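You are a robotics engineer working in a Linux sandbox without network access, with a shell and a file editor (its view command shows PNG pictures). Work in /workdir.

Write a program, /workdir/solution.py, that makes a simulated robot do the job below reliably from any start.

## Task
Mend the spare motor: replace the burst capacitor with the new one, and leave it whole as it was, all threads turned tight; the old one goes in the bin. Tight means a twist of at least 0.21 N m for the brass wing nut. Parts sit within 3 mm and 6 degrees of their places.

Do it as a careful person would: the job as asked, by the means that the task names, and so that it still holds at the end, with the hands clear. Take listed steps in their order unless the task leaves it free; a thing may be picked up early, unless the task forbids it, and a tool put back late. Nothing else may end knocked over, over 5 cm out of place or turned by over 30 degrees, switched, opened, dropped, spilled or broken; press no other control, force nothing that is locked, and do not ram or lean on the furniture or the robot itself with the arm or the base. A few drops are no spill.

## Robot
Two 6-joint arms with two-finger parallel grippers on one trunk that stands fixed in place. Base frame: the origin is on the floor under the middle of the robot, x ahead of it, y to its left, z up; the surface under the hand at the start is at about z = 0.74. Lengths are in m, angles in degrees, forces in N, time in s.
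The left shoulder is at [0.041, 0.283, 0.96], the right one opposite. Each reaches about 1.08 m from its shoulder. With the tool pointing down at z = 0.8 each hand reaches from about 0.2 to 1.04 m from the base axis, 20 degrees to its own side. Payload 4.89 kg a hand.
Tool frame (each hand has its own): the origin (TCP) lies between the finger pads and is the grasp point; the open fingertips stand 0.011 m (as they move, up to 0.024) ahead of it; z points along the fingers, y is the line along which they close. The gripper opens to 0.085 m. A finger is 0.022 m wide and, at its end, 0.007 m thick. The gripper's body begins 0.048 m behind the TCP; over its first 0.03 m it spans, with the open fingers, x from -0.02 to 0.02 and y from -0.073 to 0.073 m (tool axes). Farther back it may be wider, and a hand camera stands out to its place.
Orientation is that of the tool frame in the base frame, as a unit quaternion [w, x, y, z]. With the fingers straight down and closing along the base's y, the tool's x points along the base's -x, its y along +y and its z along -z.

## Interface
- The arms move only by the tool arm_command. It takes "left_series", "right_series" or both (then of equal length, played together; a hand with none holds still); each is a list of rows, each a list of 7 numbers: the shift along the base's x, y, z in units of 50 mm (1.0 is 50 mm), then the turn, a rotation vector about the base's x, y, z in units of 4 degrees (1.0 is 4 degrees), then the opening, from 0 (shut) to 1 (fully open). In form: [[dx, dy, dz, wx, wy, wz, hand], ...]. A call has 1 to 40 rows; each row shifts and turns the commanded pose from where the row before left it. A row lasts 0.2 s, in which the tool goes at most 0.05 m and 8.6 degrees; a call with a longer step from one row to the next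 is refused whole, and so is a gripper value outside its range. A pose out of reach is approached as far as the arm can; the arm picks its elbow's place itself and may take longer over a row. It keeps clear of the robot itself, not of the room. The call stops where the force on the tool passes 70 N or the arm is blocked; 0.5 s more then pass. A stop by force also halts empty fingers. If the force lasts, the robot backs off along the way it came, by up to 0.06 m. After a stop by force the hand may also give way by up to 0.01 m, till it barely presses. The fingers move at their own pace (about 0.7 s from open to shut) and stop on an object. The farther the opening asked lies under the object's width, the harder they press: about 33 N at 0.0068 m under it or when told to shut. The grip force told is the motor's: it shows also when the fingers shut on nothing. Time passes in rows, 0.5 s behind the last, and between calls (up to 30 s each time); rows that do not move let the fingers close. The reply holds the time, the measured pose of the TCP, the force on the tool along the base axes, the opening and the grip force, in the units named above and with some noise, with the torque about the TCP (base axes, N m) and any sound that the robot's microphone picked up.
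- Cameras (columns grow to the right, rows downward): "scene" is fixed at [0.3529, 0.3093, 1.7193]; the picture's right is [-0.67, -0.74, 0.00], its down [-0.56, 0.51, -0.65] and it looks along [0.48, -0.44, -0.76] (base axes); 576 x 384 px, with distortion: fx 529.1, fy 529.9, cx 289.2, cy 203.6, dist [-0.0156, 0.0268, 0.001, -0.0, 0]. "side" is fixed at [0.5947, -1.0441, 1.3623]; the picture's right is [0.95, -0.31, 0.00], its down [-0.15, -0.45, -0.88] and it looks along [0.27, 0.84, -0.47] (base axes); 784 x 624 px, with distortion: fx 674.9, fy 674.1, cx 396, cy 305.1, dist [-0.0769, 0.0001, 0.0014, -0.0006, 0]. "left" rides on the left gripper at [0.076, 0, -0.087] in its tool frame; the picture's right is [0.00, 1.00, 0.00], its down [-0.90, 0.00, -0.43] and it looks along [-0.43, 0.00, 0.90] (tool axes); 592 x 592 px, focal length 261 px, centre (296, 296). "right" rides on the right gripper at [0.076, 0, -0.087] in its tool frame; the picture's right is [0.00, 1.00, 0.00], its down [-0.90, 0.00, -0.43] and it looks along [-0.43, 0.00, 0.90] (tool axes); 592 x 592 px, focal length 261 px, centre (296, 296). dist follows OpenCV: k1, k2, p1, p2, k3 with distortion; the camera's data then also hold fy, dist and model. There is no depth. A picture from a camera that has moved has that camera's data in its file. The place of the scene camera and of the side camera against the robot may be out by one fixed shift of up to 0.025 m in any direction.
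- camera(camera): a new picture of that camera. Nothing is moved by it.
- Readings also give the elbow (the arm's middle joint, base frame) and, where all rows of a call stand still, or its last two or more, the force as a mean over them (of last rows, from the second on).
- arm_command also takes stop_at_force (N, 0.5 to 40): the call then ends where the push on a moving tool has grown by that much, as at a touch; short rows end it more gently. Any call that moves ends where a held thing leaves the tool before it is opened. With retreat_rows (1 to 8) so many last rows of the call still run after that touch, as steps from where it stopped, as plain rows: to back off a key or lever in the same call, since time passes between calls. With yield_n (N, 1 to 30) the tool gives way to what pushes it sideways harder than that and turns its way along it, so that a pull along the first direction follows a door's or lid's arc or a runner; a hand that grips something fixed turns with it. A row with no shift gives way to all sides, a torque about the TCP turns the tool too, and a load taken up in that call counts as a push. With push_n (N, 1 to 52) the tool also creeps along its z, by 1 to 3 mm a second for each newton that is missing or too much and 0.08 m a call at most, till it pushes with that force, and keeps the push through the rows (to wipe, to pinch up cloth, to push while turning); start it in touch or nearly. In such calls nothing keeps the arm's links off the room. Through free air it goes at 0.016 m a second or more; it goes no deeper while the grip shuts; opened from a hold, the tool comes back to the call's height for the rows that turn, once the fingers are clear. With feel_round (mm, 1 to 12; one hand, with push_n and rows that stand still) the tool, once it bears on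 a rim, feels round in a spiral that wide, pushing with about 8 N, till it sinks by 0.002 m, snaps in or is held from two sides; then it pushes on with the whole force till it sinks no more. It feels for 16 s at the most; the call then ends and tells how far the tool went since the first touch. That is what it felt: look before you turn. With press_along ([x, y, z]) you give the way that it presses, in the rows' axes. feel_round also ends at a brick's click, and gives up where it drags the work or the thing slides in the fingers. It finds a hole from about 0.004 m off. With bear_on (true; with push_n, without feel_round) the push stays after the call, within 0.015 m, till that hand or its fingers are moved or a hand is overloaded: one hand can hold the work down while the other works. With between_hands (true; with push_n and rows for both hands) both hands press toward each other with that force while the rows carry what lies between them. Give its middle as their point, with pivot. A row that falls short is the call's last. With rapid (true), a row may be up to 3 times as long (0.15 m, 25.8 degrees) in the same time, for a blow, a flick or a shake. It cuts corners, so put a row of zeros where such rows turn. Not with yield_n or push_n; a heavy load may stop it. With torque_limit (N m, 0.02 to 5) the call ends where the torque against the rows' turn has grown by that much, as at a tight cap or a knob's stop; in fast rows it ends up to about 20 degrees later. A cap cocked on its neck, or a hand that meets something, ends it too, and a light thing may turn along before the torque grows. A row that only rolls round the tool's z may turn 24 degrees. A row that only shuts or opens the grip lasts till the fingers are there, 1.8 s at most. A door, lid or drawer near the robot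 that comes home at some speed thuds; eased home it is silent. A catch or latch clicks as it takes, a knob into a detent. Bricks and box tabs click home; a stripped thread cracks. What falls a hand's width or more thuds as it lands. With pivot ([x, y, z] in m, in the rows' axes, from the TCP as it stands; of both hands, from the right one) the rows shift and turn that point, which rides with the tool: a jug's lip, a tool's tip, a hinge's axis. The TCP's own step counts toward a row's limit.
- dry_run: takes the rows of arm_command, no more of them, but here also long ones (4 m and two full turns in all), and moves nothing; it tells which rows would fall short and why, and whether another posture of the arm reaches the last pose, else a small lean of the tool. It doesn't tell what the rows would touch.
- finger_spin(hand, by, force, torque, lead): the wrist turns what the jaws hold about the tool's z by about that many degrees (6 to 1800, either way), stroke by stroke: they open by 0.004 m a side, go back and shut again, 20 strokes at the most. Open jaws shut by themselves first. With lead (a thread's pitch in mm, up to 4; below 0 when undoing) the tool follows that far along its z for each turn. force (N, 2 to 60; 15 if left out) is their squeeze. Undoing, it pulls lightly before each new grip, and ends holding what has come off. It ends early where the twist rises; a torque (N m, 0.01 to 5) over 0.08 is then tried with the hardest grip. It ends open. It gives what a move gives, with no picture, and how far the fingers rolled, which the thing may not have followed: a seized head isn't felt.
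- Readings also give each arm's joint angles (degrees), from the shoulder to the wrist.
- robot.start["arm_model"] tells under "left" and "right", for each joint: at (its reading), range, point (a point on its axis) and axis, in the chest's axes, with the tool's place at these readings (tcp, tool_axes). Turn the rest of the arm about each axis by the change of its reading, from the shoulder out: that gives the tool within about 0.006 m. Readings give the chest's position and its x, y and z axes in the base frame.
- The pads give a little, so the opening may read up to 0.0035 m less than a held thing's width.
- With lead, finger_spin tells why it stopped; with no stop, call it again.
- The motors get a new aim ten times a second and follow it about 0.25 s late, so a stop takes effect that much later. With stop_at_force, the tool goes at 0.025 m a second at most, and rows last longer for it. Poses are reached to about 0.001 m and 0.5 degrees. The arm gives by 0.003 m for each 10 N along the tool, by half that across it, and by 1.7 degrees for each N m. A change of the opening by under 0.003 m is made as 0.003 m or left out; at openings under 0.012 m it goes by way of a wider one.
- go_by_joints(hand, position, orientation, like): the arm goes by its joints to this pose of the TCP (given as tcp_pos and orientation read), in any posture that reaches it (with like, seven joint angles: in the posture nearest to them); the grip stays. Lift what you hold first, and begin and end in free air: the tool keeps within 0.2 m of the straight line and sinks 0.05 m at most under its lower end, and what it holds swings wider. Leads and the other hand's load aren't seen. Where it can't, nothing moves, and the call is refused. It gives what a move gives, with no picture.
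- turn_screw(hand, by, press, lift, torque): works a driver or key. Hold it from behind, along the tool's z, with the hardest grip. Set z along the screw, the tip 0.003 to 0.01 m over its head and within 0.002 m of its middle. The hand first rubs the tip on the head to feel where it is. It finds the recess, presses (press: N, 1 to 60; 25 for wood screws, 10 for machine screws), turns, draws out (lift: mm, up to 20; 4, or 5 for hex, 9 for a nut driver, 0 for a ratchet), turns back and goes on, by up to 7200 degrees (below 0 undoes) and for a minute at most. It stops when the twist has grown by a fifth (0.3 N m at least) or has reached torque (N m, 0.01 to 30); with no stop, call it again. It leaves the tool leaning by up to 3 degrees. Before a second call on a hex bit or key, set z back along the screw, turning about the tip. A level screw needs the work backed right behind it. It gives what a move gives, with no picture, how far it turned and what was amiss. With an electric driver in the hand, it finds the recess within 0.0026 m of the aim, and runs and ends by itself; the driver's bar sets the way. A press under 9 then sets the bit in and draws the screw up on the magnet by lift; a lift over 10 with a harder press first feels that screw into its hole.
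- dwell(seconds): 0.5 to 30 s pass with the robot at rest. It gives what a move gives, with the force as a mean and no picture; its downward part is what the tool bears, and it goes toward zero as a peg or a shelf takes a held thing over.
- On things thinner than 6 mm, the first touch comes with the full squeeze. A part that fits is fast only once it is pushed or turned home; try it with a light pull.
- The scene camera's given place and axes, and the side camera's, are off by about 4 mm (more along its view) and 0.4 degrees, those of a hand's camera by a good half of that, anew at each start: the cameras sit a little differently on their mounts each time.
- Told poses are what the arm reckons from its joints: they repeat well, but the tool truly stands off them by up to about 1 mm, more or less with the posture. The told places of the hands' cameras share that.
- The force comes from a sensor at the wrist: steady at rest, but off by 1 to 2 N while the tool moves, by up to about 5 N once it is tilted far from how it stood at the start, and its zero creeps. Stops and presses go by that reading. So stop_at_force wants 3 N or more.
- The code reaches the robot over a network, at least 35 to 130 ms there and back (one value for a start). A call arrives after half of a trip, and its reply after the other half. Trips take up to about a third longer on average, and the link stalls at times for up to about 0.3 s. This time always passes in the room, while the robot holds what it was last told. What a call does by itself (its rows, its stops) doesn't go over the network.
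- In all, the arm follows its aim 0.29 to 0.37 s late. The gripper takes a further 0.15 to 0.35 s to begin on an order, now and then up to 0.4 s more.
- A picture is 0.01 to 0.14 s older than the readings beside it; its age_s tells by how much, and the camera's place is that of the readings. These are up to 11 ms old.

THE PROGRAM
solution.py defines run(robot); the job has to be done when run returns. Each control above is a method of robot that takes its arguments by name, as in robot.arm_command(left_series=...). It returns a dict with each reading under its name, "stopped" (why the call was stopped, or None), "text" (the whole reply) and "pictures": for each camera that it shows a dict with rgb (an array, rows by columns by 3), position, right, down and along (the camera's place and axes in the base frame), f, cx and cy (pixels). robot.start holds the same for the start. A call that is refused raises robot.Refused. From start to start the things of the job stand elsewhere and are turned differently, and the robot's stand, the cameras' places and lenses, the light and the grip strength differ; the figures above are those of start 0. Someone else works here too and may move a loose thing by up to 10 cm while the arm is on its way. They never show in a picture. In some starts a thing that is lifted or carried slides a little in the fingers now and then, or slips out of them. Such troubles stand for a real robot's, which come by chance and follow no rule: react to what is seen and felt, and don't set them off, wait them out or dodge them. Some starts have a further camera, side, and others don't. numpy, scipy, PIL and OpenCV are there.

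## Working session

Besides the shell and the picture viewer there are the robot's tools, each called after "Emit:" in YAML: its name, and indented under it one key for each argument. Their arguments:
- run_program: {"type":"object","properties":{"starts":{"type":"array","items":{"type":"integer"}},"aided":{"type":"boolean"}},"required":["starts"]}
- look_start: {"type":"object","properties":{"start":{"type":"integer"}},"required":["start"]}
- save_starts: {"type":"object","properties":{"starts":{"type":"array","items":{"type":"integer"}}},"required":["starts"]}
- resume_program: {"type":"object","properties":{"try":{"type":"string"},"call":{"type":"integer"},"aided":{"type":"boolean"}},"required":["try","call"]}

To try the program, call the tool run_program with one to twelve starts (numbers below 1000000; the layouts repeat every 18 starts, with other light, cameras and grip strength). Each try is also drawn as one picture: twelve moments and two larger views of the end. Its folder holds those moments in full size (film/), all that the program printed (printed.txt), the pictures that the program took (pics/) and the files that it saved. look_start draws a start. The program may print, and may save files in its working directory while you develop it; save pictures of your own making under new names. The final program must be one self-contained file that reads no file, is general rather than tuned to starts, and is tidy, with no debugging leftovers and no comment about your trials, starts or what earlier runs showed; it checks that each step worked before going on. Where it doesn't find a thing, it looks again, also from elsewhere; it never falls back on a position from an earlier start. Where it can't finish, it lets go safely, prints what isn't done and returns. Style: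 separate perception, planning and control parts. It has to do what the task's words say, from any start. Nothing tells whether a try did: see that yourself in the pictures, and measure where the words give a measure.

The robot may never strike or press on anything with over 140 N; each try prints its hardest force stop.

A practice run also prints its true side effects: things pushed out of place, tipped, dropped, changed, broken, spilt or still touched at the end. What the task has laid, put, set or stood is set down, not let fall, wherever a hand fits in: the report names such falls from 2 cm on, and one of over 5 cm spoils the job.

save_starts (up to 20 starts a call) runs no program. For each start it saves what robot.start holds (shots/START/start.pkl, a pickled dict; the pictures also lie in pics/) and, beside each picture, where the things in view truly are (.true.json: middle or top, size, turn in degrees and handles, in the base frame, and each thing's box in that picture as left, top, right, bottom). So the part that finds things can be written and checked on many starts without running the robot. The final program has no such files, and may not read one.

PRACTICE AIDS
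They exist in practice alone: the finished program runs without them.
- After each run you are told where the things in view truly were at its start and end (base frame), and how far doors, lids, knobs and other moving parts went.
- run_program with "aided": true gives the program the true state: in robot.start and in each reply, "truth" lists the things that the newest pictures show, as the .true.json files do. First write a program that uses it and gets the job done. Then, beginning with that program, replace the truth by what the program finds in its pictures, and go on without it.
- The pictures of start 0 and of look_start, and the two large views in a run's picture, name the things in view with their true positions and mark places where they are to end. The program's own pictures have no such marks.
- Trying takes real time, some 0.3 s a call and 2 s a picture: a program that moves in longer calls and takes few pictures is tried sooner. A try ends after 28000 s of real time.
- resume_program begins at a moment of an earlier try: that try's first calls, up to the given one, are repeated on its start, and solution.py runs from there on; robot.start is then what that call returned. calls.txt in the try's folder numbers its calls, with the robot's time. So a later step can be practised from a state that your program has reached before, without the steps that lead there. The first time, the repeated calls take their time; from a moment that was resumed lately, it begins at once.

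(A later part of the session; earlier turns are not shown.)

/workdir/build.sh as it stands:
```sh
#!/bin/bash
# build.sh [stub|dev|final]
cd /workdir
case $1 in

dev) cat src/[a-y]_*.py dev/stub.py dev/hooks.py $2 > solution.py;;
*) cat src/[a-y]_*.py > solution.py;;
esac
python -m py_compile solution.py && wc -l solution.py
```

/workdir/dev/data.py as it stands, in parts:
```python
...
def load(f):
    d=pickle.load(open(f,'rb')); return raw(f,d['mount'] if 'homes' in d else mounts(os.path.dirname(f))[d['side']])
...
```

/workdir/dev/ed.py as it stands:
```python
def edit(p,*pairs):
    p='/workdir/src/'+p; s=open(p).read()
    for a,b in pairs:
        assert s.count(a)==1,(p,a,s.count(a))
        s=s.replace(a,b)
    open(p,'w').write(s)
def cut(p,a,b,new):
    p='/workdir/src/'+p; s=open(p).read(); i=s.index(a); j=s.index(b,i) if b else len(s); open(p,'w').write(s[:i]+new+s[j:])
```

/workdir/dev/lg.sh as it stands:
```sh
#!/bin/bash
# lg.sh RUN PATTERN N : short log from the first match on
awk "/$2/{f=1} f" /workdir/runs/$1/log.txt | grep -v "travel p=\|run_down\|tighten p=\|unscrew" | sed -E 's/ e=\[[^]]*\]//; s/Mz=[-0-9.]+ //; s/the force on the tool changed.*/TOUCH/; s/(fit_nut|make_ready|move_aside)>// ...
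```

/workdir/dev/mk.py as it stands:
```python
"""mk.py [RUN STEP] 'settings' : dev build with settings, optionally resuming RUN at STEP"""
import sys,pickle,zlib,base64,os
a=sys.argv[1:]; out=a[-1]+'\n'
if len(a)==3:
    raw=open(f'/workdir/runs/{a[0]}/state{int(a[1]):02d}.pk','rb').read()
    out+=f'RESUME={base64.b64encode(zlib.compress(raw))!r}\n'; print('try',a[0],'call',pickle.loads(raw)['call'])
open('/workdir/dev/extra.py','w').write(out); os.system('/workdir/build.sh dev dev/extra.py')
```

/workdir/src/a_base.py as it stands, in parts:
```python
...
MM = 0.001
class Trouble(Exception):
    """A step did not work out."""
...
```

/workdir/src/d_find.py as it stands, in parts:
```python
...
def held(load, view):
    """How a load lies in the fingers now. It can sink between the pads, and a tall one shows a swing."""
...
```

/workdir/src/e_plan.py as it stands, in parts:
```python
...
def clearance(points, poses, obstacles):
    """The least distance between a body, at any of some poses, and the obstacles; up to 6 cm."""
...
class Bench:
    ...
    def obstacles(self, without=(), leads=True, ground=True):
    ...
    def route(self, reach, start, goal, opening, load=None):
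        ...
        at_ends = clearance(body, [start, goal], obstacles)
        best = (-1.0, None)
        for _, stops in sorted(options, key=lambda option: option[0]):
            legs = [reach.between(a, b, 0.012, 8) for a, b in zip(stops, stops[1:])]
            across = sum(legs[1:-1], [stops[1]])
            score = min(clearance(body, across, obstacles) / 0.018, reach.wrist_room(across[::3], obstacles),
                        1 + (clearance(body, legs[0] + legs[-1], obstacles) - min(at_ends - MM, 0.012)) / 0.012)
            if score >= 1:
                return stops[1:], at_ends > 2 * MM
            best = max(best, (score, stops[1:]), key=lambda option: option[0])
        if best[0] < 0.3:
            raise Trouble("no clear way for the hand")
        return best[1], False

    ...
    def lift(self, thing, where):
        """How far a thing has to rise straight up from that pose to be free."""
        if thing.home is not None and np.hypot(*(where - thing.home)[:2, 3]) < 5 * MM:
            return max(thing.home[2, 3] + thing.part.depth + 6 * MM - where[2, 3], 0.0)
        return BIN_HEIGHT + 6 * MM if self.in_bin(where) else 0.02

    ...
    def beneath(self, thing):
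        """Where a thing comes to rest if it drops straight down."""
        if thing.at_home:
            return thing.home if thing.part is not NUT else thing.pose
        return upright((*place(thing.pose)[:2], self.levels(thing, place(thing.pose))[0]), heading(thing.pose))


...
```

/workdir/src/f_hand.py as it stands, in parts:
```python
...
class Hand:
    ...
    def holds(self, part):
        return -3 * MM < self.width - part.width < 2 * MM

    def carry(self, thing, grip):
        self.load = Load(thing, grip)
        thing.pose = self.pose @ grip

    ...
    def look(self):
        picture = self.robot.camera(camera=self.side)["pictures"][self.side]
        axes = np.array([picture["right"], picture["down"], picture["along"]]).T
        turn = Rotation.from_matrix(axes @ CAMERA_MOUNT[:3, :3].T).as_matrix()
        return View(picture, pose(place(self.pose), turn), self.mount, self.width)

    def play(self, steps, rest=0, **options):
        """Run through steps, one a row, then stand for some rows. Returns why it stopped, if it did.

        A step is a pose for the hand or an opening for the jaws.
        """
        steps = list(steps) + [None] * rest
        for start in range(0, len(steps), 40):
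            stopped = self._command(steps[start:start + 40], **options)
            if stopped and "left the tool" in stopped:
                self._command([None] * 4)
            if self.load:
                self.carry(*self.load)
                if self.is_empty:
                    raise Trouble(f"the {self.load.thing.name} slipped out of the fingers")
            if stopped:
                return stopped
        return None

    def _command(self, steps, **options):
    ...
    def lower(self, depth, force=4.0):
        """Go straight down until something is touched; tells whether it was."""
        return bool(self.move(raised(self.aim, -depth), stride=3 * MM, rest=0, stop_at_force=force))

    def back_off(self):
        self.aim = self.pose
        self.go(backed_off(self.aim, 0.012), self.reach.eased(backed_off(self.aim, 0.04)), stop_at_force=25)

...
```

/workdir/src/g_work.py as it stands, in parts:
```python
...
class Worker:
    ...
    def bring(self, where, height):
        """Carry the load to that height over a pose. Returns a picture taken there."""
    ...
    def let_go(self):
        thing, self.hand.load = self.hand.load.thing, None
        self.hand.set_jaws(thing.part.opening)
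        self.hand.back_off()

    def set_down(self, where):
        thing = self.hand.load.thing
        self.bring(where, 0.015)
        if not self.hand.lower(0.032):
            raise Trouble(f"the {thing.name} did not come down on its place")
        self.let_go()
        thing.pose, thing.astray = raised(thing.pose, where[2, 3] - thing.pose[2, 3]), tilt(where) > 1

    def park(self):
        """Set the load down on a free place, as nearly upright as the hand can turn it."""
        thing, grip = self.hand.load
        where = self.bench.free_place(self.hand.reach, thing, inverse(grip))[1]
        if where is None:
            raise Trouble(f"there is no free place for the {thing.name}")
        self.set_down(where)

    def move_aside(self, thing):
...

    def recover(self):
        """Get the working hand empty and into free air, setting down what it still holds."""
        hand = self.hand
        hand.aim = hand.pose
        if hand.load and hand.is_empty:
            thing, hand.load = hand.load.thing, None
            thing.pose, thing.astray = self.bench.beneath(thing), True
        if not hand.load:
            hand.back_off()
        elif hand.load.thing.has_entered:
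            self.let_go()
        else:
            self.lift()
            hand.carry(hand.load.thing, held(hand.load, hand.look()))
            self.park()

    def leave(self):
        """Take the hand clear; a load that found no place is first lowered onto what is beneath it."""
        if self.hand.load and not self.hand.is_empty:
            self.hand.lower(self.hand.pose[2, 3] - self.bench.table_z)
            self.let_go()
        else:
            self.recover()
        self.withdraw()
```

```bash
cd /workdir; dev/lg.sh 045_start200 "STEP 7" 60 230; grep -c TIGHT runs/045_*/log.txt; awk '/STEP 7/{f=1} f' runs/045_start200/log.txt | grep travel | head -20 | cut -c1-240
```

```text
STEP 7 put the burst capacitor in the bin call 207 state 7
  TIGHT route
  LOOK 030_l_scrap_old-examine bin [([0.809, 0.324, 0.744], -87.0, None)]
  LOOK 031_l_scrap_old-examine bin [([0.809, 0.324, 0.744], -87.0, None)]
  find bin (0.015, 0.015) [809.6 324.1 738.5] y-87.5 t0 [0.65] 0.2s ERR [ 0.6  0.1 -1.5] -0.5
542 l scrap_old>take>grip p=[754.6  -0.2 869.5] yaw=-90.2 lean=[ 0.1 -0.1] F=[0.7, 0.0, 0.1] w=61.9   
544 l scrap_old>take>grip>creep p=[754.8  -0.3 849.3] yaw=-90.2 lean=[ 0.1 -0.1] F=[1.4, -0.1, 0.8] w=61.9   
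546 l scrap_old>take>grip>set_jaws p=[754.8  -0.3 849.5] yaw=-90.2 lean=[ 0.1 -0.1] F=[1.3, 0.0, 0.5] w=44.9   
549 l scrap_old>lift p=[755.   -0.6 880.5] yaw=-90.2 lean=[0.2 0.1] F=[0.9, 0.0, -0.5] w=34.1 h=31.0  the held thing left the tool; the commanded pose is now the 
550 l scrap_old>lift p=[755.   -0.7 880.4] yaw=-90.2 lean=[0.2 0.1] F=[1.1, 0.1, -0.2] w=1.2 h=30.9  
  TROUBLE the left hand was stopped in row 9 (left hand): the held thing left the tool; the commanded pose is now the measured one
552 l recover>lift p=[755.   -0.6 880.4] yaw=-90.2 lean=[0.2 0.1] F=[1.1, 0.2, -0.1] w=1.2 h=30.9  
  LOOK 032_l_recover burst capacitor [([0.753, 0.0, 0.813], -90.0, 0)]
  held burst capacitor [-9.7  1.2  1.3] 12.6 [0.3, 0.42] 0.2s ERR [-0.1 -4.3 30.3] 10.3
  TIGHT route
  LOOK 033_l_recover-bring burst capacitor [([0.626, -0.004, 0.791], 0.0, 7)]
  held burst capacitor [0.2 0.3 0.1] 2.9 [0.42, 0.42] 0.2s ERR [ 7.4  0.7 29.7] 13.2
571 l recover>park>set_down>bring>creep p=[634.8   0.4 857. ] yaw=-0.9 lean=[-1.7  7.1] F=[0.2, 0.2, -1.2] w=1.2 h=5.6  TOUCH
  TROUBLE the left hand was stopped in row 3 (left hand): TOUCH
573 l recover>lift p=[634.9   0.4 877.8] yaw=-0.8 lean=[-1.7  7.1] F=[0.1, 0.2, -1.6] w=1.2 h=26.4  
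  LOOK 034_l_recover burst capacitor [([0.626, -0.003, 0.812], -1.0, 7)]
  held burst capacitor [0.1 0.  0.1] 0.1 [0.45, 0.46] 0.2s ERR [ 7.7  0.3 28.5] 13.4
  LOOK 035_l_recover-bring burst capacitor [([0.625, -0.003, 0.791], 0.0, 8)]
  held burst capacitor [0.1 0.1 0.1] 0.3 [0.44, 0.44] 0.2s ERR [ 7.7  0.2 28.3] 13.2
577 l recover>park>set_down>bring>creep p=[634.5  -0.2 856.6] yaw=-0.3 lean=[-1.7  7. ] F=[1.1, 0.8, 0.7] w=1.2 h=5.0  TOUCH
  TROUBLE the left hand was stopped in row 3 (left hand): TOUCH
580 l recover>lift p=[634.8  -0.8 876.1] yaw=-0.2 lean=[-1.7  7.1] F=[0.7, 0.4, -1.6] w=1.2 h=24.5  
  LOOK 036_l_recover burst capacitor [([0.625, -0.004, 0.811], 0.0, 8)]
  held burst capacitor [ 0.1 -0.   0.1] 0.3 [0.45, 0.36] 0.2s ERR [ 8.4  0.2 27.6] 12.9
  LOOK 037_l_recover-bring burst capacitor [([0.625, -0.003, 0.791], 0.0, 8)]
  held burst capacitor [0.1 0.1 0.1] 0.3 [0.44, 0.37] 0.2s ERR [ 7.7  0.4 28. ] 13.7
584 l recover>park>set_down>bring>creep p=[635.1  -0.2 856.5] yaw=-0.1 lean=[-1.8  7.1] F=[1.1, 1.4, 1.7] w=1.2 h=4.8  TOUCH
  TROUBLE the left hand was stopped in row 3 (left hand): TOUCH
586 l recover>lift p=[634.9  -0.2 876.3] yaw=-0.1 lean=[-1.9  7.3] F=[0.2, 0.7, -2.0] w=1.2 h=24.6  
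  LOOK 038_l_recover burst capacitor [([0.625, -0.004, 0.811], 0.0, 9)]
  held burst capacitor [ 0.1 -0.   0.1] 0.3 [0.46, 0.48] 0.2s ERR [ 8.1  0.7 27.7] 13.1
  LOOK 039_l_recover-bring burst capacitor [([0.624, -0.003, 0.792], 0.0, 9)]
  held burst capacitor [0.1 0.  0.1] 0.3 [0.46, 0.47] 0.1s ERR [ 8.9  0.8 26.5] 13.4
590 l recover>park>set_down>bring>creep p=[635.    0.7 856.1] yaw=-0.1 lean=[-1.9  7.3] F=[0.5, 0.9, 2.1] w=1.2 h=4.3  TOUCH
  TROUBLE the left hand was stopped in row 3 (left hand): TOUCH
592 l recover>lift p=[635.2   0.6 875.9] yaw=0.0 lean=[-1.9  7.3] F=[0.9, 0.2, -2.4] w=1.2 h=24.1  
  LOOK 040_l_recover burst capacitor [([0.624, -0.003, 0.811], 0.0, 9)]
  held burst capacitor [ 0.1 -0.   0. ] 0.1 [0.46, 0.48] 0.2s ERR [ 9.2  0.5 27.3] 13.2
  LOOK 041_l_recover-bring burst capacitor [([0.624, -0.004, 0.792], 0.0, 9)]
  held burst capacitor [0.1 0.  0. ] 0.1 [0.46, 0.48] 0.2s ERR [ 8.7  1.4 26.1] 13.4
596 l recover>park>set_down>bring>creep p=[635.1  -0.4 856. ] yaw=-0.1 lean=[-1.7  7.2] F=[1.1, 0.8, 1.5] w=1.2 h=4.2  TOUCH
  TROUBLE the left hand was stopped in row 3 (left hand): TOUCH
599 l recover>lift p=[634.7  -0.1 875.9] yaw=-0.1 lean=[-1.8  7.2] F=[0.7, 0.3, -1.9] w=1.2 h=24.1  
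  LOOK 042_l_recover burst capacitor [([0.624, -0.004, 0.811], 0.0, 9)]
  held burst capacitor [ 0.1 -0.   0. ] 0.1 [0.45, 0.46] 0.2s ERR [ 8.6  0.9 27.2] 13.3
  LOOK 043_l_recover-bring burst capacitor [([0.624, -0.003, 0.792], 0.0, 9)]
  held burst capacitor [0. 0. 0.] 0.3 [0.45, 0.45] 0.2s ERR [ 8.7  0.6 26.1] 13.6
603 l recover>park>set_down>bring>creep p=[635.5   0.2 855.9] yaw=-0.1 lean=[-1.8  7.3] F=[0.8, 0.2, 1.6] w=1.2 h=4.1  TOUCH
  TROUBLE the left hand was stopped in row 3 (left hand): TOUCH
605 l recover>lift p=[635.3   0.4 875.2] yaw=-0.1 lean=[-1.8  7.5] F=[0.5, 0.8, -1.9] w=1.2 h=23.4  
  LOOK 044_l_recover burst capacitor [([0.624, -0.004, 0.811], 0.0, 10)]
  held burst capacitor [ 0.1 -0.   0. ] 0.1 [0.45, 0.45] 0.2s ERR [ 9.   1.4 26.5] 13.5
  LOOK 045_l_recover-bring burst capacitor [([0.623, -0.004, 0.792], 0.0, 10)]
  held burst capacitor [ 0.  0. -0.] 0.1 [0.43, 0.38] 0.2s ERR [ 9.3  0.8 26. ] 13.6
609 l recover>park>set_down>bring>creep p=[635.4  -0.3 855.5] yaw=-0.1 lean=[-1.6  7.5] F=[0.8, 0.6, 1.1] w=1.2 h=3.7  TOUCH
runs/045_start198/log.txt:4
runs/045_start199/log.txt:4
runs/045_start200/log.txt:2
runs/045_start201/log.txt:4
runs/045_start202/log.txt:4
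runs/045_start203/log.txt:4
530 l scrap_old>examine>views_of>travel p=[824.8 351.5 881.3] e=[-0.6  0.3  0.1] yaw=60.1 lean=[-0.5 -0. ] F=[0.3, 0.1, 0.6] Mz=-0.02 w=85.2   
535 l scrap_old>examine>views_of>travel p=[825.5 297.  881. ] e=[ 0.1 -0.1 -0.2] yaw=-60.0 lean=[-0.1  0.3] F=[1.1, 0.7, 0.3] Mz=-0.03 w=85.2   
540 l scrap_old>take>grip>travel p=[754.7   0.  893.9] e=[ 0.   0.3 -0.3] yaw=-90.2 lean=[ 0.1 -0.1] F=[1.1, 0.3, 0.4] Mz=-0.02 w=61.9   
570 l recover>park>set_down>bring>travel p=[634.5  -0.3 858. ] e=[ 1.  -1.   7.6] yaw=-0.1 lean=[-1.6  7.2] F=[-2.3, 0.9, 14.2] Mz=-0.01 w=1.2 h=6.6  
576 l recover>park>set_down>bring>travel p=[634.1   0.3 856.7] e=[ 0.4 -0.5  6.2] yaw=-0.3 lean=[-1.8  7.2] F=[-1.8, 1.2, 11.8] Mz=0.0 w=1.2 h=5.2  
582 l recover>park>set_down>bring>travel p=[634.4   0.5 856.5] e=[ 0.4 -0.3  5.9] yaw=0.1 lean=[-2.   7.3] F=[-1.4, 1.1, 13.6] Mz=-0.01 w=1.2 h=4.9  
588 l recover>park>set_down>bring>travel p=[634.9   0.9 856.1] e=[0.7 0.2 5.4] yaw=-0.1 lean=[-1.9  7.5] F=[-1.9, 1.2, 13.1] Mz=-0.01 w=1.2 h=4.4  
595 l recover>park>set_down>bring>travel p=[634.6   0.4 855.8] e=[ 0.2 -0.3  5. ] yaw=-0.1 lean=[-1.8  7.2] F=[-1.1, 0.1, 11.1] Mz=0.0 w=1.2 h=4.0  
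601 l recover>park>set_down>bring>travel p=[634.9   0.6 855.8] e=[ 0.4 -0.1  4.9] yaw=-0.1 lean=[-1.8  7.3] F=[-0.9, 1.1, 12.5] Mz=-0.01 w=1.2 h=4.0  
608 l recover>park>set_down>bring>travel p=[634.6  -0.4 855.7] e=[-0.  -1.1  4.8] yaw=-0.1 lean=[-1.6  7.5] F=[-2.5, 0.8, 12.1] Mz=-0.01 w=1.2 h=3.9  
614 l recover>park>set_down>bring>travel p=[635.1   0.8 855.3] e=[0.3 0.1 4.4] yaw=-0.1 lean=[-1.9  7.1] F=[-1.5, 0.9, 11.2] Mz=0.01 w=1.2 h=3.4  
620 l recover>park>set_down>bring>travel p=[634.9   0.5 855.5] e=[ 0.3 -0.6  4.7] yaw=-0.1 lean=[-2.4  6.9] F=[-0.6, 0.5, 10.4] Mz=0.0 w=1.2 h=3.7  
627 l recover>park>set_down>bring>travel p=[635.    1.1 855.4] e=[ 0.5 -0.1  4.6] yaw=0.0 lean=[-2.5  7. ] F=[-0.5, 0.4, 11.4] Mz=-0.02 w=1.2 h=3.7  
633 l recover>park>set_down>bring>travel p=[635.4   0.8 854.9] e=[ 0.9 -0.4  4.2] yaw=0.1 lean=[-2.6  7.2] F=[-0.7, 0.8, 9.4] Mz=0.01 w=1.2 h=3.2  
645 l leave>withdraw>travel p=[ 500.1  329.4 1120.3] e=[ 0.2 -0.6  0.3] yaw=0.0 lean=[-0.1  0.2] F=[1.0, 0.1, 0.1] Mz=-0.01 w=85.2   
```

View /workdir/runs/045_start200/film.png

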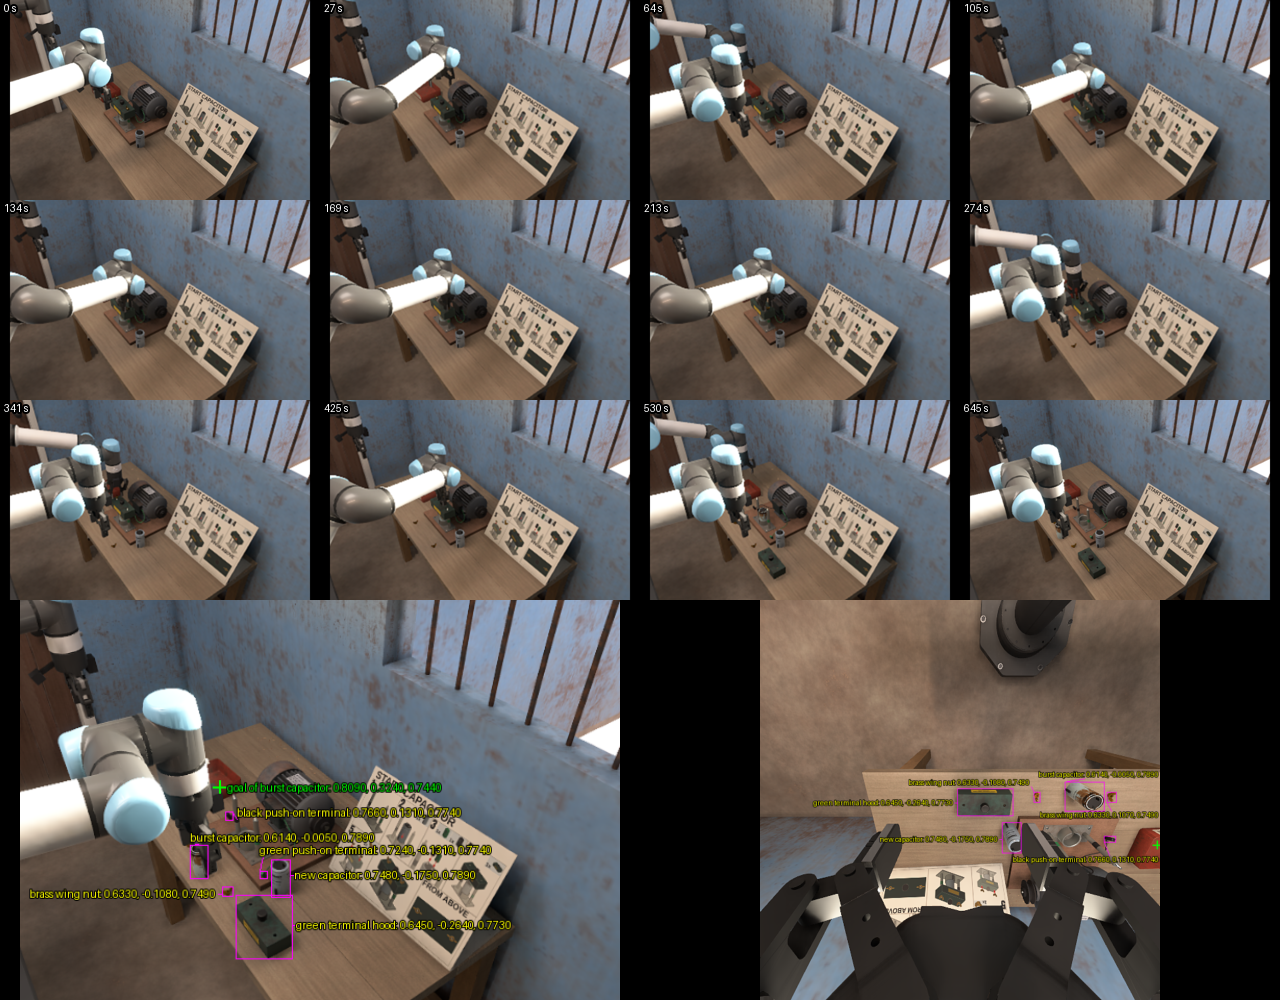

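```bash
cd /workdir && grep -A1 -B1 TIGHT runs/045_start198/log.txt runs/045_start202/log.txt -h | cut -c1-170; grep -h -A3 -B2 "left the tool" runs/0[2-4]*/log.txt | grep -v LOOK | cut -c1-200 | sed -E 's/ e=\[[^]]*\]//; s/Mz=[-0-9.]+ //' | grep -v "^--" | grep "left the tool\| w=" | head -70
```

```text
STEP 6 pull the left terminal call 193 state 6
  TIGHT route
488 r unplug>take>grip>travel p=[854.  -86.9 917.8] e=[-0.5  0.1  0.1] yaw=-89.7 lean=[-0.   0.2] F=[-0.4, 0.2, 0.3] Mz=0.01 w=29.7   
--
STEP 7 put the burst capacitor in the bin call 208 state 7
  TIGHT route
549 r scrap_old>examine>views_of>use_nearest>use>withdraw>travel p=[ 500.5 -330.2 1120.3] e=[ 0.5 -0.3  0.2] yaw=0.0 lean=[-0.2 -0.2] F=[-0.1, 0.0, 0.3] Mz=0.0 w=85.2   
--
  find right terminal (0.015, 0.015) [ 868.3 -228.7  760.4] y18.2 t23 [0.53, 0.53, 0.5, 0.53, 0.19, 0.29, 0.29, 0.21] 1.4s ERR [-0.6  0.8 -1.7] 3.2
  TIGHT route
699 r plug>take>grip>travel p=[ 864.3 -232.   825.1] e=[ 0.4 -0.3  0.4] yaw=108.2 lean=[5.  1.6] F=[-0.2, -0.3, 0.7] Mz=-0.01 w=30.0   
--
752 l plug>take>grip>use>withdraw>travel p=[ 500.9  329.9 1120.7] e=[ 0.9 -0.2  0.6] yaw=-0.3 lean=[ 0.2 -0.1] F=[-0.4, -0.1, -0.3] Mz=0.0 w=85.2   
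  TIGHT route
785 r plug>take>grip>travel p=[839.6  31.7 848.3] e=[ 0.   0.7 -0.7] yaw=-108.8 lean=[-0.1 -1.3] F=[0.0, 0.1, 0.5] Mz=-0.01 w=29.7   
--
STEP 6 pull the left terminal call 191 state 6
  TIGHT route
511 r unplug>take>grip>use>withdraw>travel p=[ 499.5 -329.4 1119.4] e=[-0.6  0.5 -0.4] yaw=0.5 lean=[ 0.  -0.3] F=[-0.2, 0.2, -0.8] Mz=0.01 w=85.1   
--
STEP 7 put the burst capacitor in the bin call 205 state 7
  TIGHT route
560 l scrap_old>examine>views_of>travel p=[854.7 305.9 881.8] e=[ 0.7  0.3 -0.4] yaw=60.1 lean=[ 0.1 -0.1] F=[0.2, 0.0, 0.9] Mz=0.02 w=85.1   
--
  find right terminal (0.015, 0.015) [ 769.7 -180.   761.5] y20.6 t23 [0.49, 0.49, 0.33, 0.49, 0.29, 0.29, 0.29] 1.1s ERR [-0.2  0.6 -0.5] 5.6
  TIGHT route
712 r plug>take>grip>travel p=[ 765.3 -184.1  825.4] e=[ 0.2 -1.8 -0.5] yaw=110.0 lean=[3.8 1. ] F=[-0.3, 0.0, -0.4] Mz=0.01 w=29.5   
--
  find left terminal (0.015, 0.015) [774.1  78.2 763.3] y-15.1 t22 [0.64, 0.64, 0.64, 0.36, 0.36, 0.36] 1.2s ERR [ 0.4 -0.6  1.3] -1.1
  TIGHT route
775 l plug>take>grip>travel p=[770.2  82.2 827.9] e=[0.3 1.2 0.2] yaw=-105.1 lean=[-5.4  1.8] F=[-0.3, -0.2, 0.9] Mz=0.03 w=30.1   
1228 l exp>make_ready>_ma>move_aside>grip>creep p=[656.4 104.2 766.2] yaw=111.9 lean=[-36.8 -15.2] F=[-0.6, 1.2, -0.1] w=39.7   
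1229 l exp>make_ready>_ma>move_aside>grip>lower p=[656.4 104.2 764.3] yaw=112.0 lean=[-36.8 -15.1] F=[-1.0, 0.6, 0.6] w=39.7   the force on the tool changed by as much as was aske
1231 l exp>make_ready>_ma>move_aside>grip>set_jaws p=[656.2 104.7 765.8] yaw=112.0 lean=[-36.8 -15.2] F=[-1.2, 1.6, 1.4] w=0.0   the held thing left the tool; the commanded pose i
1233 l exp>make_ready>_ma>move_aside>grip>set_jaws p=[656.2 104.7 765.8] yaw=112.0 lean=[-36.8 -15.2] F=[-0.9, 1.6, 0.8] w=0.0   
1234 l exp>make_ready>_ma>move_aside>grip>set_jaws p=[656.2 104.7 765.8] yaw=112.0 lean=[-36.8 -15.2] F=[-0.9, 1.3, 0.3] w=40.0   
1085 r exp>make_ready>_ma>move_aside>park>set_down>bring>creep p=[629.7  58.4 782.5] yaw=1.0 lean=[  0.1 -40. ] F=[1.7, -2.2, 2.8] w=29.3 h=-135.4  
1086 r exp>make_ready>_ma>move_aside>park>set_down>bring>creep p=[629.4  59.6 782.6] yaw=0.5 lean=[ -0.1 -40.5] F=[2.0, -2.3, 2.1] w=29.3 h=-135.2  
1087 r exp>make_ready>_ma>move_aside>park>set_down>bring>creep p=[629.7  58.6 783.5] yaw=0.7 lean=[ -0.3 -40.2] F=[1.3, -2.1, 2.3] w=0.0 h=-134.4  the held thing left the tool; th
1089 r exp>make_ready>_ma>move_aside>park>set_down>bring>creep p=[629.7  58.7 783.4] yaw=0.7 lean=[ -0.3 -40.2] F=[1.6, -1.8, 2.6] w=0.0 h=-134.5  
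1091 r exp>recover>back_off p=[604.   57.8 814. ] yaw=0.7 lean=[ -0.3 -40.2] F=[1.0, -2.0, 2.4] w=0.0   
250 r remove_nut>park>set_down>bring>creep p=[ 634.1 -207.9  782.1] yaw=21.7 lean=[ 0.1 -0.1] F=[0.2, 0.2, -0.1] w=0.0 h=-134.9  the held thing left the tool; the commanded pose i
251 r remove_nut>park>set_down>bring>creep p=[ 634.1 -208.   782.1] yaw=21.6 lean=[ 0.1 -0.1] F=[0.0, 0.2, 0.0] w=0.0 h=-134.9  the held thing left the tool; the commanded pose is
254 r recover>back_off p=[ 633.7 -208.   822.2] yaw=21.6 lean=[0.1 0. ] F=[-0.1, 0.8, -0.2] w=0.0   
374 l remove_nut>lift p=[755.1   5.9 929.5] yaw=68.5 lean=[0.1 0.1] F=[0.2, -0.7, -14.1] w=3.1 h=12.2  
375 l remove_nut>lift p=[755.1   5.8 929.5] yaw=68.5 lean=[0.2 0.1] F=[2.6, 1.3, -25.3] w=3.1 h=12.2  
377 l remove_nut>lift p=[753.7   5.5 946. ] yaw=68.0 lean=[-0.2 -0.3] F=[0.6, 0.8, 0.2] w=0.0 h=28.7  the held thing left the tool; the commanded pose is now the 
378 l remove_nut>lift p=[753.8   5.5 946. ] yaw=68.0 lean=[-0.2 -0.3] F=[0.3, 1.0, -0.6] w=0.0 h=28.7  
381 l recover>back_off p=[753.4   5.7 985.6] yaw=68.0 lean=[-0.2 -0.3] F=[0.6, -0.2, -0.9] w=0.0   
227 r remove_nut>unscrew>comes_free p=[804.1 -56.3 925.8] yaw=106.9 lean=[0.1 0.1] F=[-0.1, 0.4, -0.4] w=12.8 h=9.2  
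229 r remove_nut>lift p=[804.1 -56.4 934.3] yaw=106.9 lean=[0.1 0.1] F=[0.2, 0.3, -0.2] w=12.8 h=17.7  
234 r remove_nut>park>set_down>bring>travel p=[ 693.5 -155.6  909.7] yaw=0.1 lean=[ 0.1 -0.1] F=[-0.4, -0.3, 0.0] w=0.0 h=-6.9 ['thud'] the held thing left the tool; the commanded 
235 r remove_nut>park>set_down>bring>travel p=[ 693.5 -155.6  909.7] yaw=0.1 lean=[ 0.1 -0.1] F=[-0.5, -0.3, 0.1] w=0.0 h=-6.9  
238 r recover>back_off p=[ 693.1 -155.5  949.8] yaw=0.1 lean=[ 0.1 -0.1] F=[0.4, 0.1, -1.0] w=0.0   
544 l scrap_old>take>grip>creep p=[754.8  -0.3 849.3] yaw=-90.2 lean=[ 0.1 -0.1] F=[1.4, -0.1, 0.8] w=61.9   
546 l scrap_old>take>grip>set_jaws p=[754.8  -0.3 849.5] yaw=-90.2 lean=[ 0.1 -0.1] F=[1.3, 0.0, 0.5] w=44.9   
549 l scrap_old>lift p=[755.   -0.6 880.5] yaw=-90.2 lean=[0.2 0.1] F=[0.9, 0.0, -0.5] w=34.1 h=31.0  the held thing left the tool; the commanded pose is now the 
550 l scrap_old>lift p=[755.   -0.7 880.4] yaw=-90.2 lean=[0.2 0.1] F=[1.1, 0.1, -0.2] w=1.2 h=30.9  
  TROUBLE the left hand was stopped in row 9 (left hand): the held thing left the tool; the commanded pose is now the measured one
552 l recover>lift p=[755.   -0.6 880.4] yaw=-90.2 lean=[0.2 0.1] F=[1.1, 0.2, -0.1] w=1.2 h=30.9  
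```

```bash
cd /workdir && cat > /tmp/e.py <<'EOF'
exec(open('/workdir/dev/ed.py').read())
edit('f_hand.py',
("""            if stopped and "left the tool" in stopped:
                self._command([None] * 4)
""","""            has_slipped = "left the tool" in (stopped or "")
            if has_slipped:
                self._command([None] * 4)
"""),
("                if self.is_empty:\n                    raise","                if has_slipped or self.is_empty:\n                    raise"))
edit('e_plan.py',
("                return stops[1:], at_ends > 2 * MM\n","                return stops[1:], clearance(body, [goal], self.obstacles(carried, leads=False)) > 2 * MM\n"))
edit('g_work.py',
("""    def set_down(self, where):
        thing = self.hand.load.thing
        self.bring(where, 0.015)
        if not self.hand.lower(0.032):
""","""    def set_down(self, where, by_feel=0.015):
        \"\"\"Put the load there, going the last of the way down by feel.\"\"\"
        thing = self.hand.load.thing
        self.bring(where, by_feel)
        if not self.hand.lower(by_feel + 0.017):
"""),
("    def park(self):\n","    def park(self, by_feel=0.015):\n"),
("""            raise Trouble(f"there is no free place for the {thing.name}")
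        self.set_down(where)
""","""            raise Trouble(f"there is no free place for the {thing.name}")
        self.set_down(where, by_feel)
"""))
cut('g_work.py',"    def recover(self):","    def leave(self):",'''    def recover(self):
        """Get the working hand empty and into free air, setting down what it still holds."""
        hand = self.hand
        hand.aim = hand.pose
        if not hand.load:
            return hand.back_off()
        thing = hand.load.thing
        if hand.is_empty:
            thing.pose, thing.astray, hand.load = self.bench.beneath(thing), True, None
            hand.back_off()
        elif not hand.holds(thing.part) and hand.lower(6 * MM):    # it fell, and the jaws caught its top where it stands
            self.let_go()
            thing.pose, thing.astray = self.bench.beneath(thing), True
        elif thing.has_entered:
            self.let_go()
        else:
            self.lift()
            hand.carry(thing, held(hand.load, hand.look()))
            self.park(by_feel=0.045)

''')
EOF
python /tmp/e.py; grep -n "def park\|set_down(\|park(" dev/*.py dev/*.txt | head; python dev/mk.py 045_start200 7 'SEED=0'
```

```text
dev/final_039.py:1554:    def set_down(self, where):
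dev/final_039.py:1562:    def park(self):
dev/final_039.py:1568:        self.set_down(where)
dev/final_039.py:1577:        self.park()
dev/final_039.py:1618:            self.park()
dev/final_039.py:1770:            self.park()
dev/final_039.py:1814:            self.park()
dev/final_039.py:1839:        self.set_down(where)
dev/final_039.py:1875:        self.set_down(where)
2135 solution.py
try 045_start200 call 207
```

Emit:
resume_program:
  try: "045_start200"
  call: 207
  aided: true

```text
start 200: the program ran to its end; ended at 1409 s after 358 calls; force stops 0; side effects: none; picture: runs/046_start200/film.png
truly, at the start (base frame, m): new capacitor middle [0.748, -0.175, 0.789], turned -61.0 degrees; green terminal hood middle [0.755, 0.0, 0.881], turned -90.0 degrees; brass wing nut middle [0.755, 0.056, 0.9], turned -90.0 degrees; brass wing nut middle [0.755, -0.056, 0.9], turned -90.0 degrees; burst capacitor middle [0.753, 0.0, 0.813], turned -90.0 degrees; scrap tray top [0.809, 0.324, 0.744], turned -87.0 degrees; green motor lead middle [0.81, -0.055, 0.829]; black motor lead middle [0.81, 0.054, 0.829]
truly, at the end (base frame, m): new capacitor middle [0.753, 0.0, 0.813], turned -91.0 degrees; green terminal hood middle [0.755, 0.0, 0.881], turned -90.0 degrees; brass wing nut middle [0.755, 0.056, 0.9], turned 45.0 degrees; brass wing nut middle [0.755, -0.056, 0.9], turned -101.0 degrees; burst capacitor middle [0.809, 0.324, 0.793], turned -91.0 degrees; scrap tray top [0.809, 0.324, 0.744], turned -87.0 degrees
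  trouble: the burst capacitor slipped out of the fingers 542
```

```bash
cd /workdir && dev/lg.sh 046_start200 "STEP 7" 32 200; grep -c TIGHT runs/046_*/log.txt; python dev/mk.py 'SEED=0'
```

```text
STEP 7 put the burst capacitor in the bin call 207 state 7
  LOOK 001_l_scrap_old-examine bin [([0.809, 0.324, 0.744], -87.0, None)]
  LOOK 002_l_scrap_old-examine bin [([0.809, 0.324, 0.744], -87.0, None)]
  find bin (0.015, 0.015) [809.6 324.3 738.4] y-87.5 t0 [0.67] 0.2s ERR [ 0.6  0.3 -1.6] -0.5
533 l scrap_old>take>grip p=[755.   -0.6 869.1] yaw=-90.0 lean=[0.4 0.1] F=[0.4, 0.4, 0.8] w=61.9   
536 l scrap_old>take>grip>creep p=[755.2  -0.7 849.1] yaw=-90.0 lean=[0.4 0.1] F=[0.2, 0.5, 0.6] w=61.9   
538 l scrap_old>take>grip>set_jaws p=[755.3  -0.7 849.2] yaw=-90.0 lean=[0.4 0.1] F=[0.2, 0.7, 0.6] w=44.9   
540 l scrap_old>lift p=[754.7  -0.6 880.5] yaw=-90.0 lean=[ 0.3 -0.2] F=[1.1, 0.0, -0.1] w=1.2 h=31.3  the held thing left the tool; the commanded pose is now the 
542 l scrap_old>lift p=[754.8  -0.6 880.5] yaw=-90.0 lean=[0.3 0. ] F=[1.0, -0.1, -0.3] w=1.2 h=31.3  
  TROUBLE the burst capacitor slipped out of the fingers
543 l recover>lower p=[754.9  -0.8 880.5] yaw=-90.0 lean=[ 0.4 -0.1] F=[0.7, 0.2, 0.4] w=1.2 h=31.3  TOUCH
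545 l recover>let_go>set_jaws p=[754.8  -0.8 880.5] yaw=-90.0 lean=[0.4 0.1] F=[1.1, 0.1, -0.5] w=62.4   
548 l recover>let_go>back_off p=[755.   -0.7 920.2] yaw=-90.2 lean=[0.4 0.1] F=[0.9, 0.2, -0.4] w=62.4   
STEP 7 put the burst capacitor in the bin call 220 state 27
  LOOK 003_l_scrap_old-examine bin [([0.809, 0.324, 0.744], -87.0, None)]
  LOOK 004_l_scrap_old-examine bin [([0.809, 0.324, 0.744], -87.0, None)]
  find bin (0.015, 0.015) [809.7 324.4 738.4] y-87.5 t0 [0.67] 0.2s ERR [ 0.7  0.4 -1.6] -0.5
  LOOK 005_r_scrap_old-examine burst capacitor [([0.753, 0.0, 0.813], -90.0, 0)]
  LOOK 006_r_scrap_old-examine burst capacitor [([0.753, 0.0, 0.813], -90.0, 0)]
  find burst capacitor (0.015, 0.015) [754.1  -0.5 763.7] y-0.4 t1 [0.62, 0.57, 0.52, 0.6, 0.31, 0.32, 0.3] 1.3s ERR [-0.4 -0.4 -0.3] -0.4
591 l scrap_old>take>grip p=[755.5  -0.9 866.8] yaw=-90.4 lean=[-0.2  0.5] F=[0.7, -0.2, 0.8] w=62.4   
593 l scrap_old>take>grip>creep p=[755.5  -0.8 846.5] yaw=-90.4 lean=[-0.2  0.5] F=[0.8, 0.7, 0.3] w=62.4   
594 l scrap_old>take>grip>creep p=[755.5  -0.9 847.5] yaw=-90.4 lean=[-0.2  0.5] F=[0.6, 0.6, 0.3] w=62.4   
596 l scrap_old>take>grip>creep p=[755.4   0.4 848. ] yaw=-90.4 lean=[-0.2  0.5] F=[0.9, 0.2, -0.2] w=62.4   
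598 l scrap_old>take>grip>set_jaws p=[755.1   0.4 847.9] yaw=-90.4 lean=[-0.1  1.1] F=[0.5, 0.2, -0.3] w=45.1   
601 l scrap_old>lift p=[755.4   0.4 880.8] yaw=-90.4 lean=[-0.1  1.1] F=[0.8, -0.2, -2.0] w=45.1 h=31.4  
  LOOK 007_l_scrap_old-bring burst capacitor [([0.807, 0.325, 0.857], -90.0, 1)]
  held burst capacitor [-0.2 -0.2 -0.9] 0.6 [0.61, 0.61] 0.2s ERR [ 0.1 -0.3 -0.4] 0.5
610 l scrap_old>bring>creep p=[809.9 326.2 882.3] yaw=-90.6 lean=[-0.2  0.7] F=[0.6, 0.2, -0.8] w=44.9 h=33.8  
611 l scrap_old>bring>creep p=[809.1 325.  881.5] yaw=-90.6 lean=[0.2 0.4] F=[0.8, 0.5, -1.5] w=44.9 h=33.0  
612 l scrap_old>bring>creep p=[810.5 325.5 881.4] yaw=-90.6 lean=[0.2 0.4] F=[0.8, 0.2, -1.0] w=44.9 h=32.9  
  find bin (0.12, 0.12) [809.4 323.7 740.3] y-87.4 t0 [0.36, 0.08] 0.1s ERR [ 0.4 -0.3  0.3] -0.4
0
2134 solution.py
```

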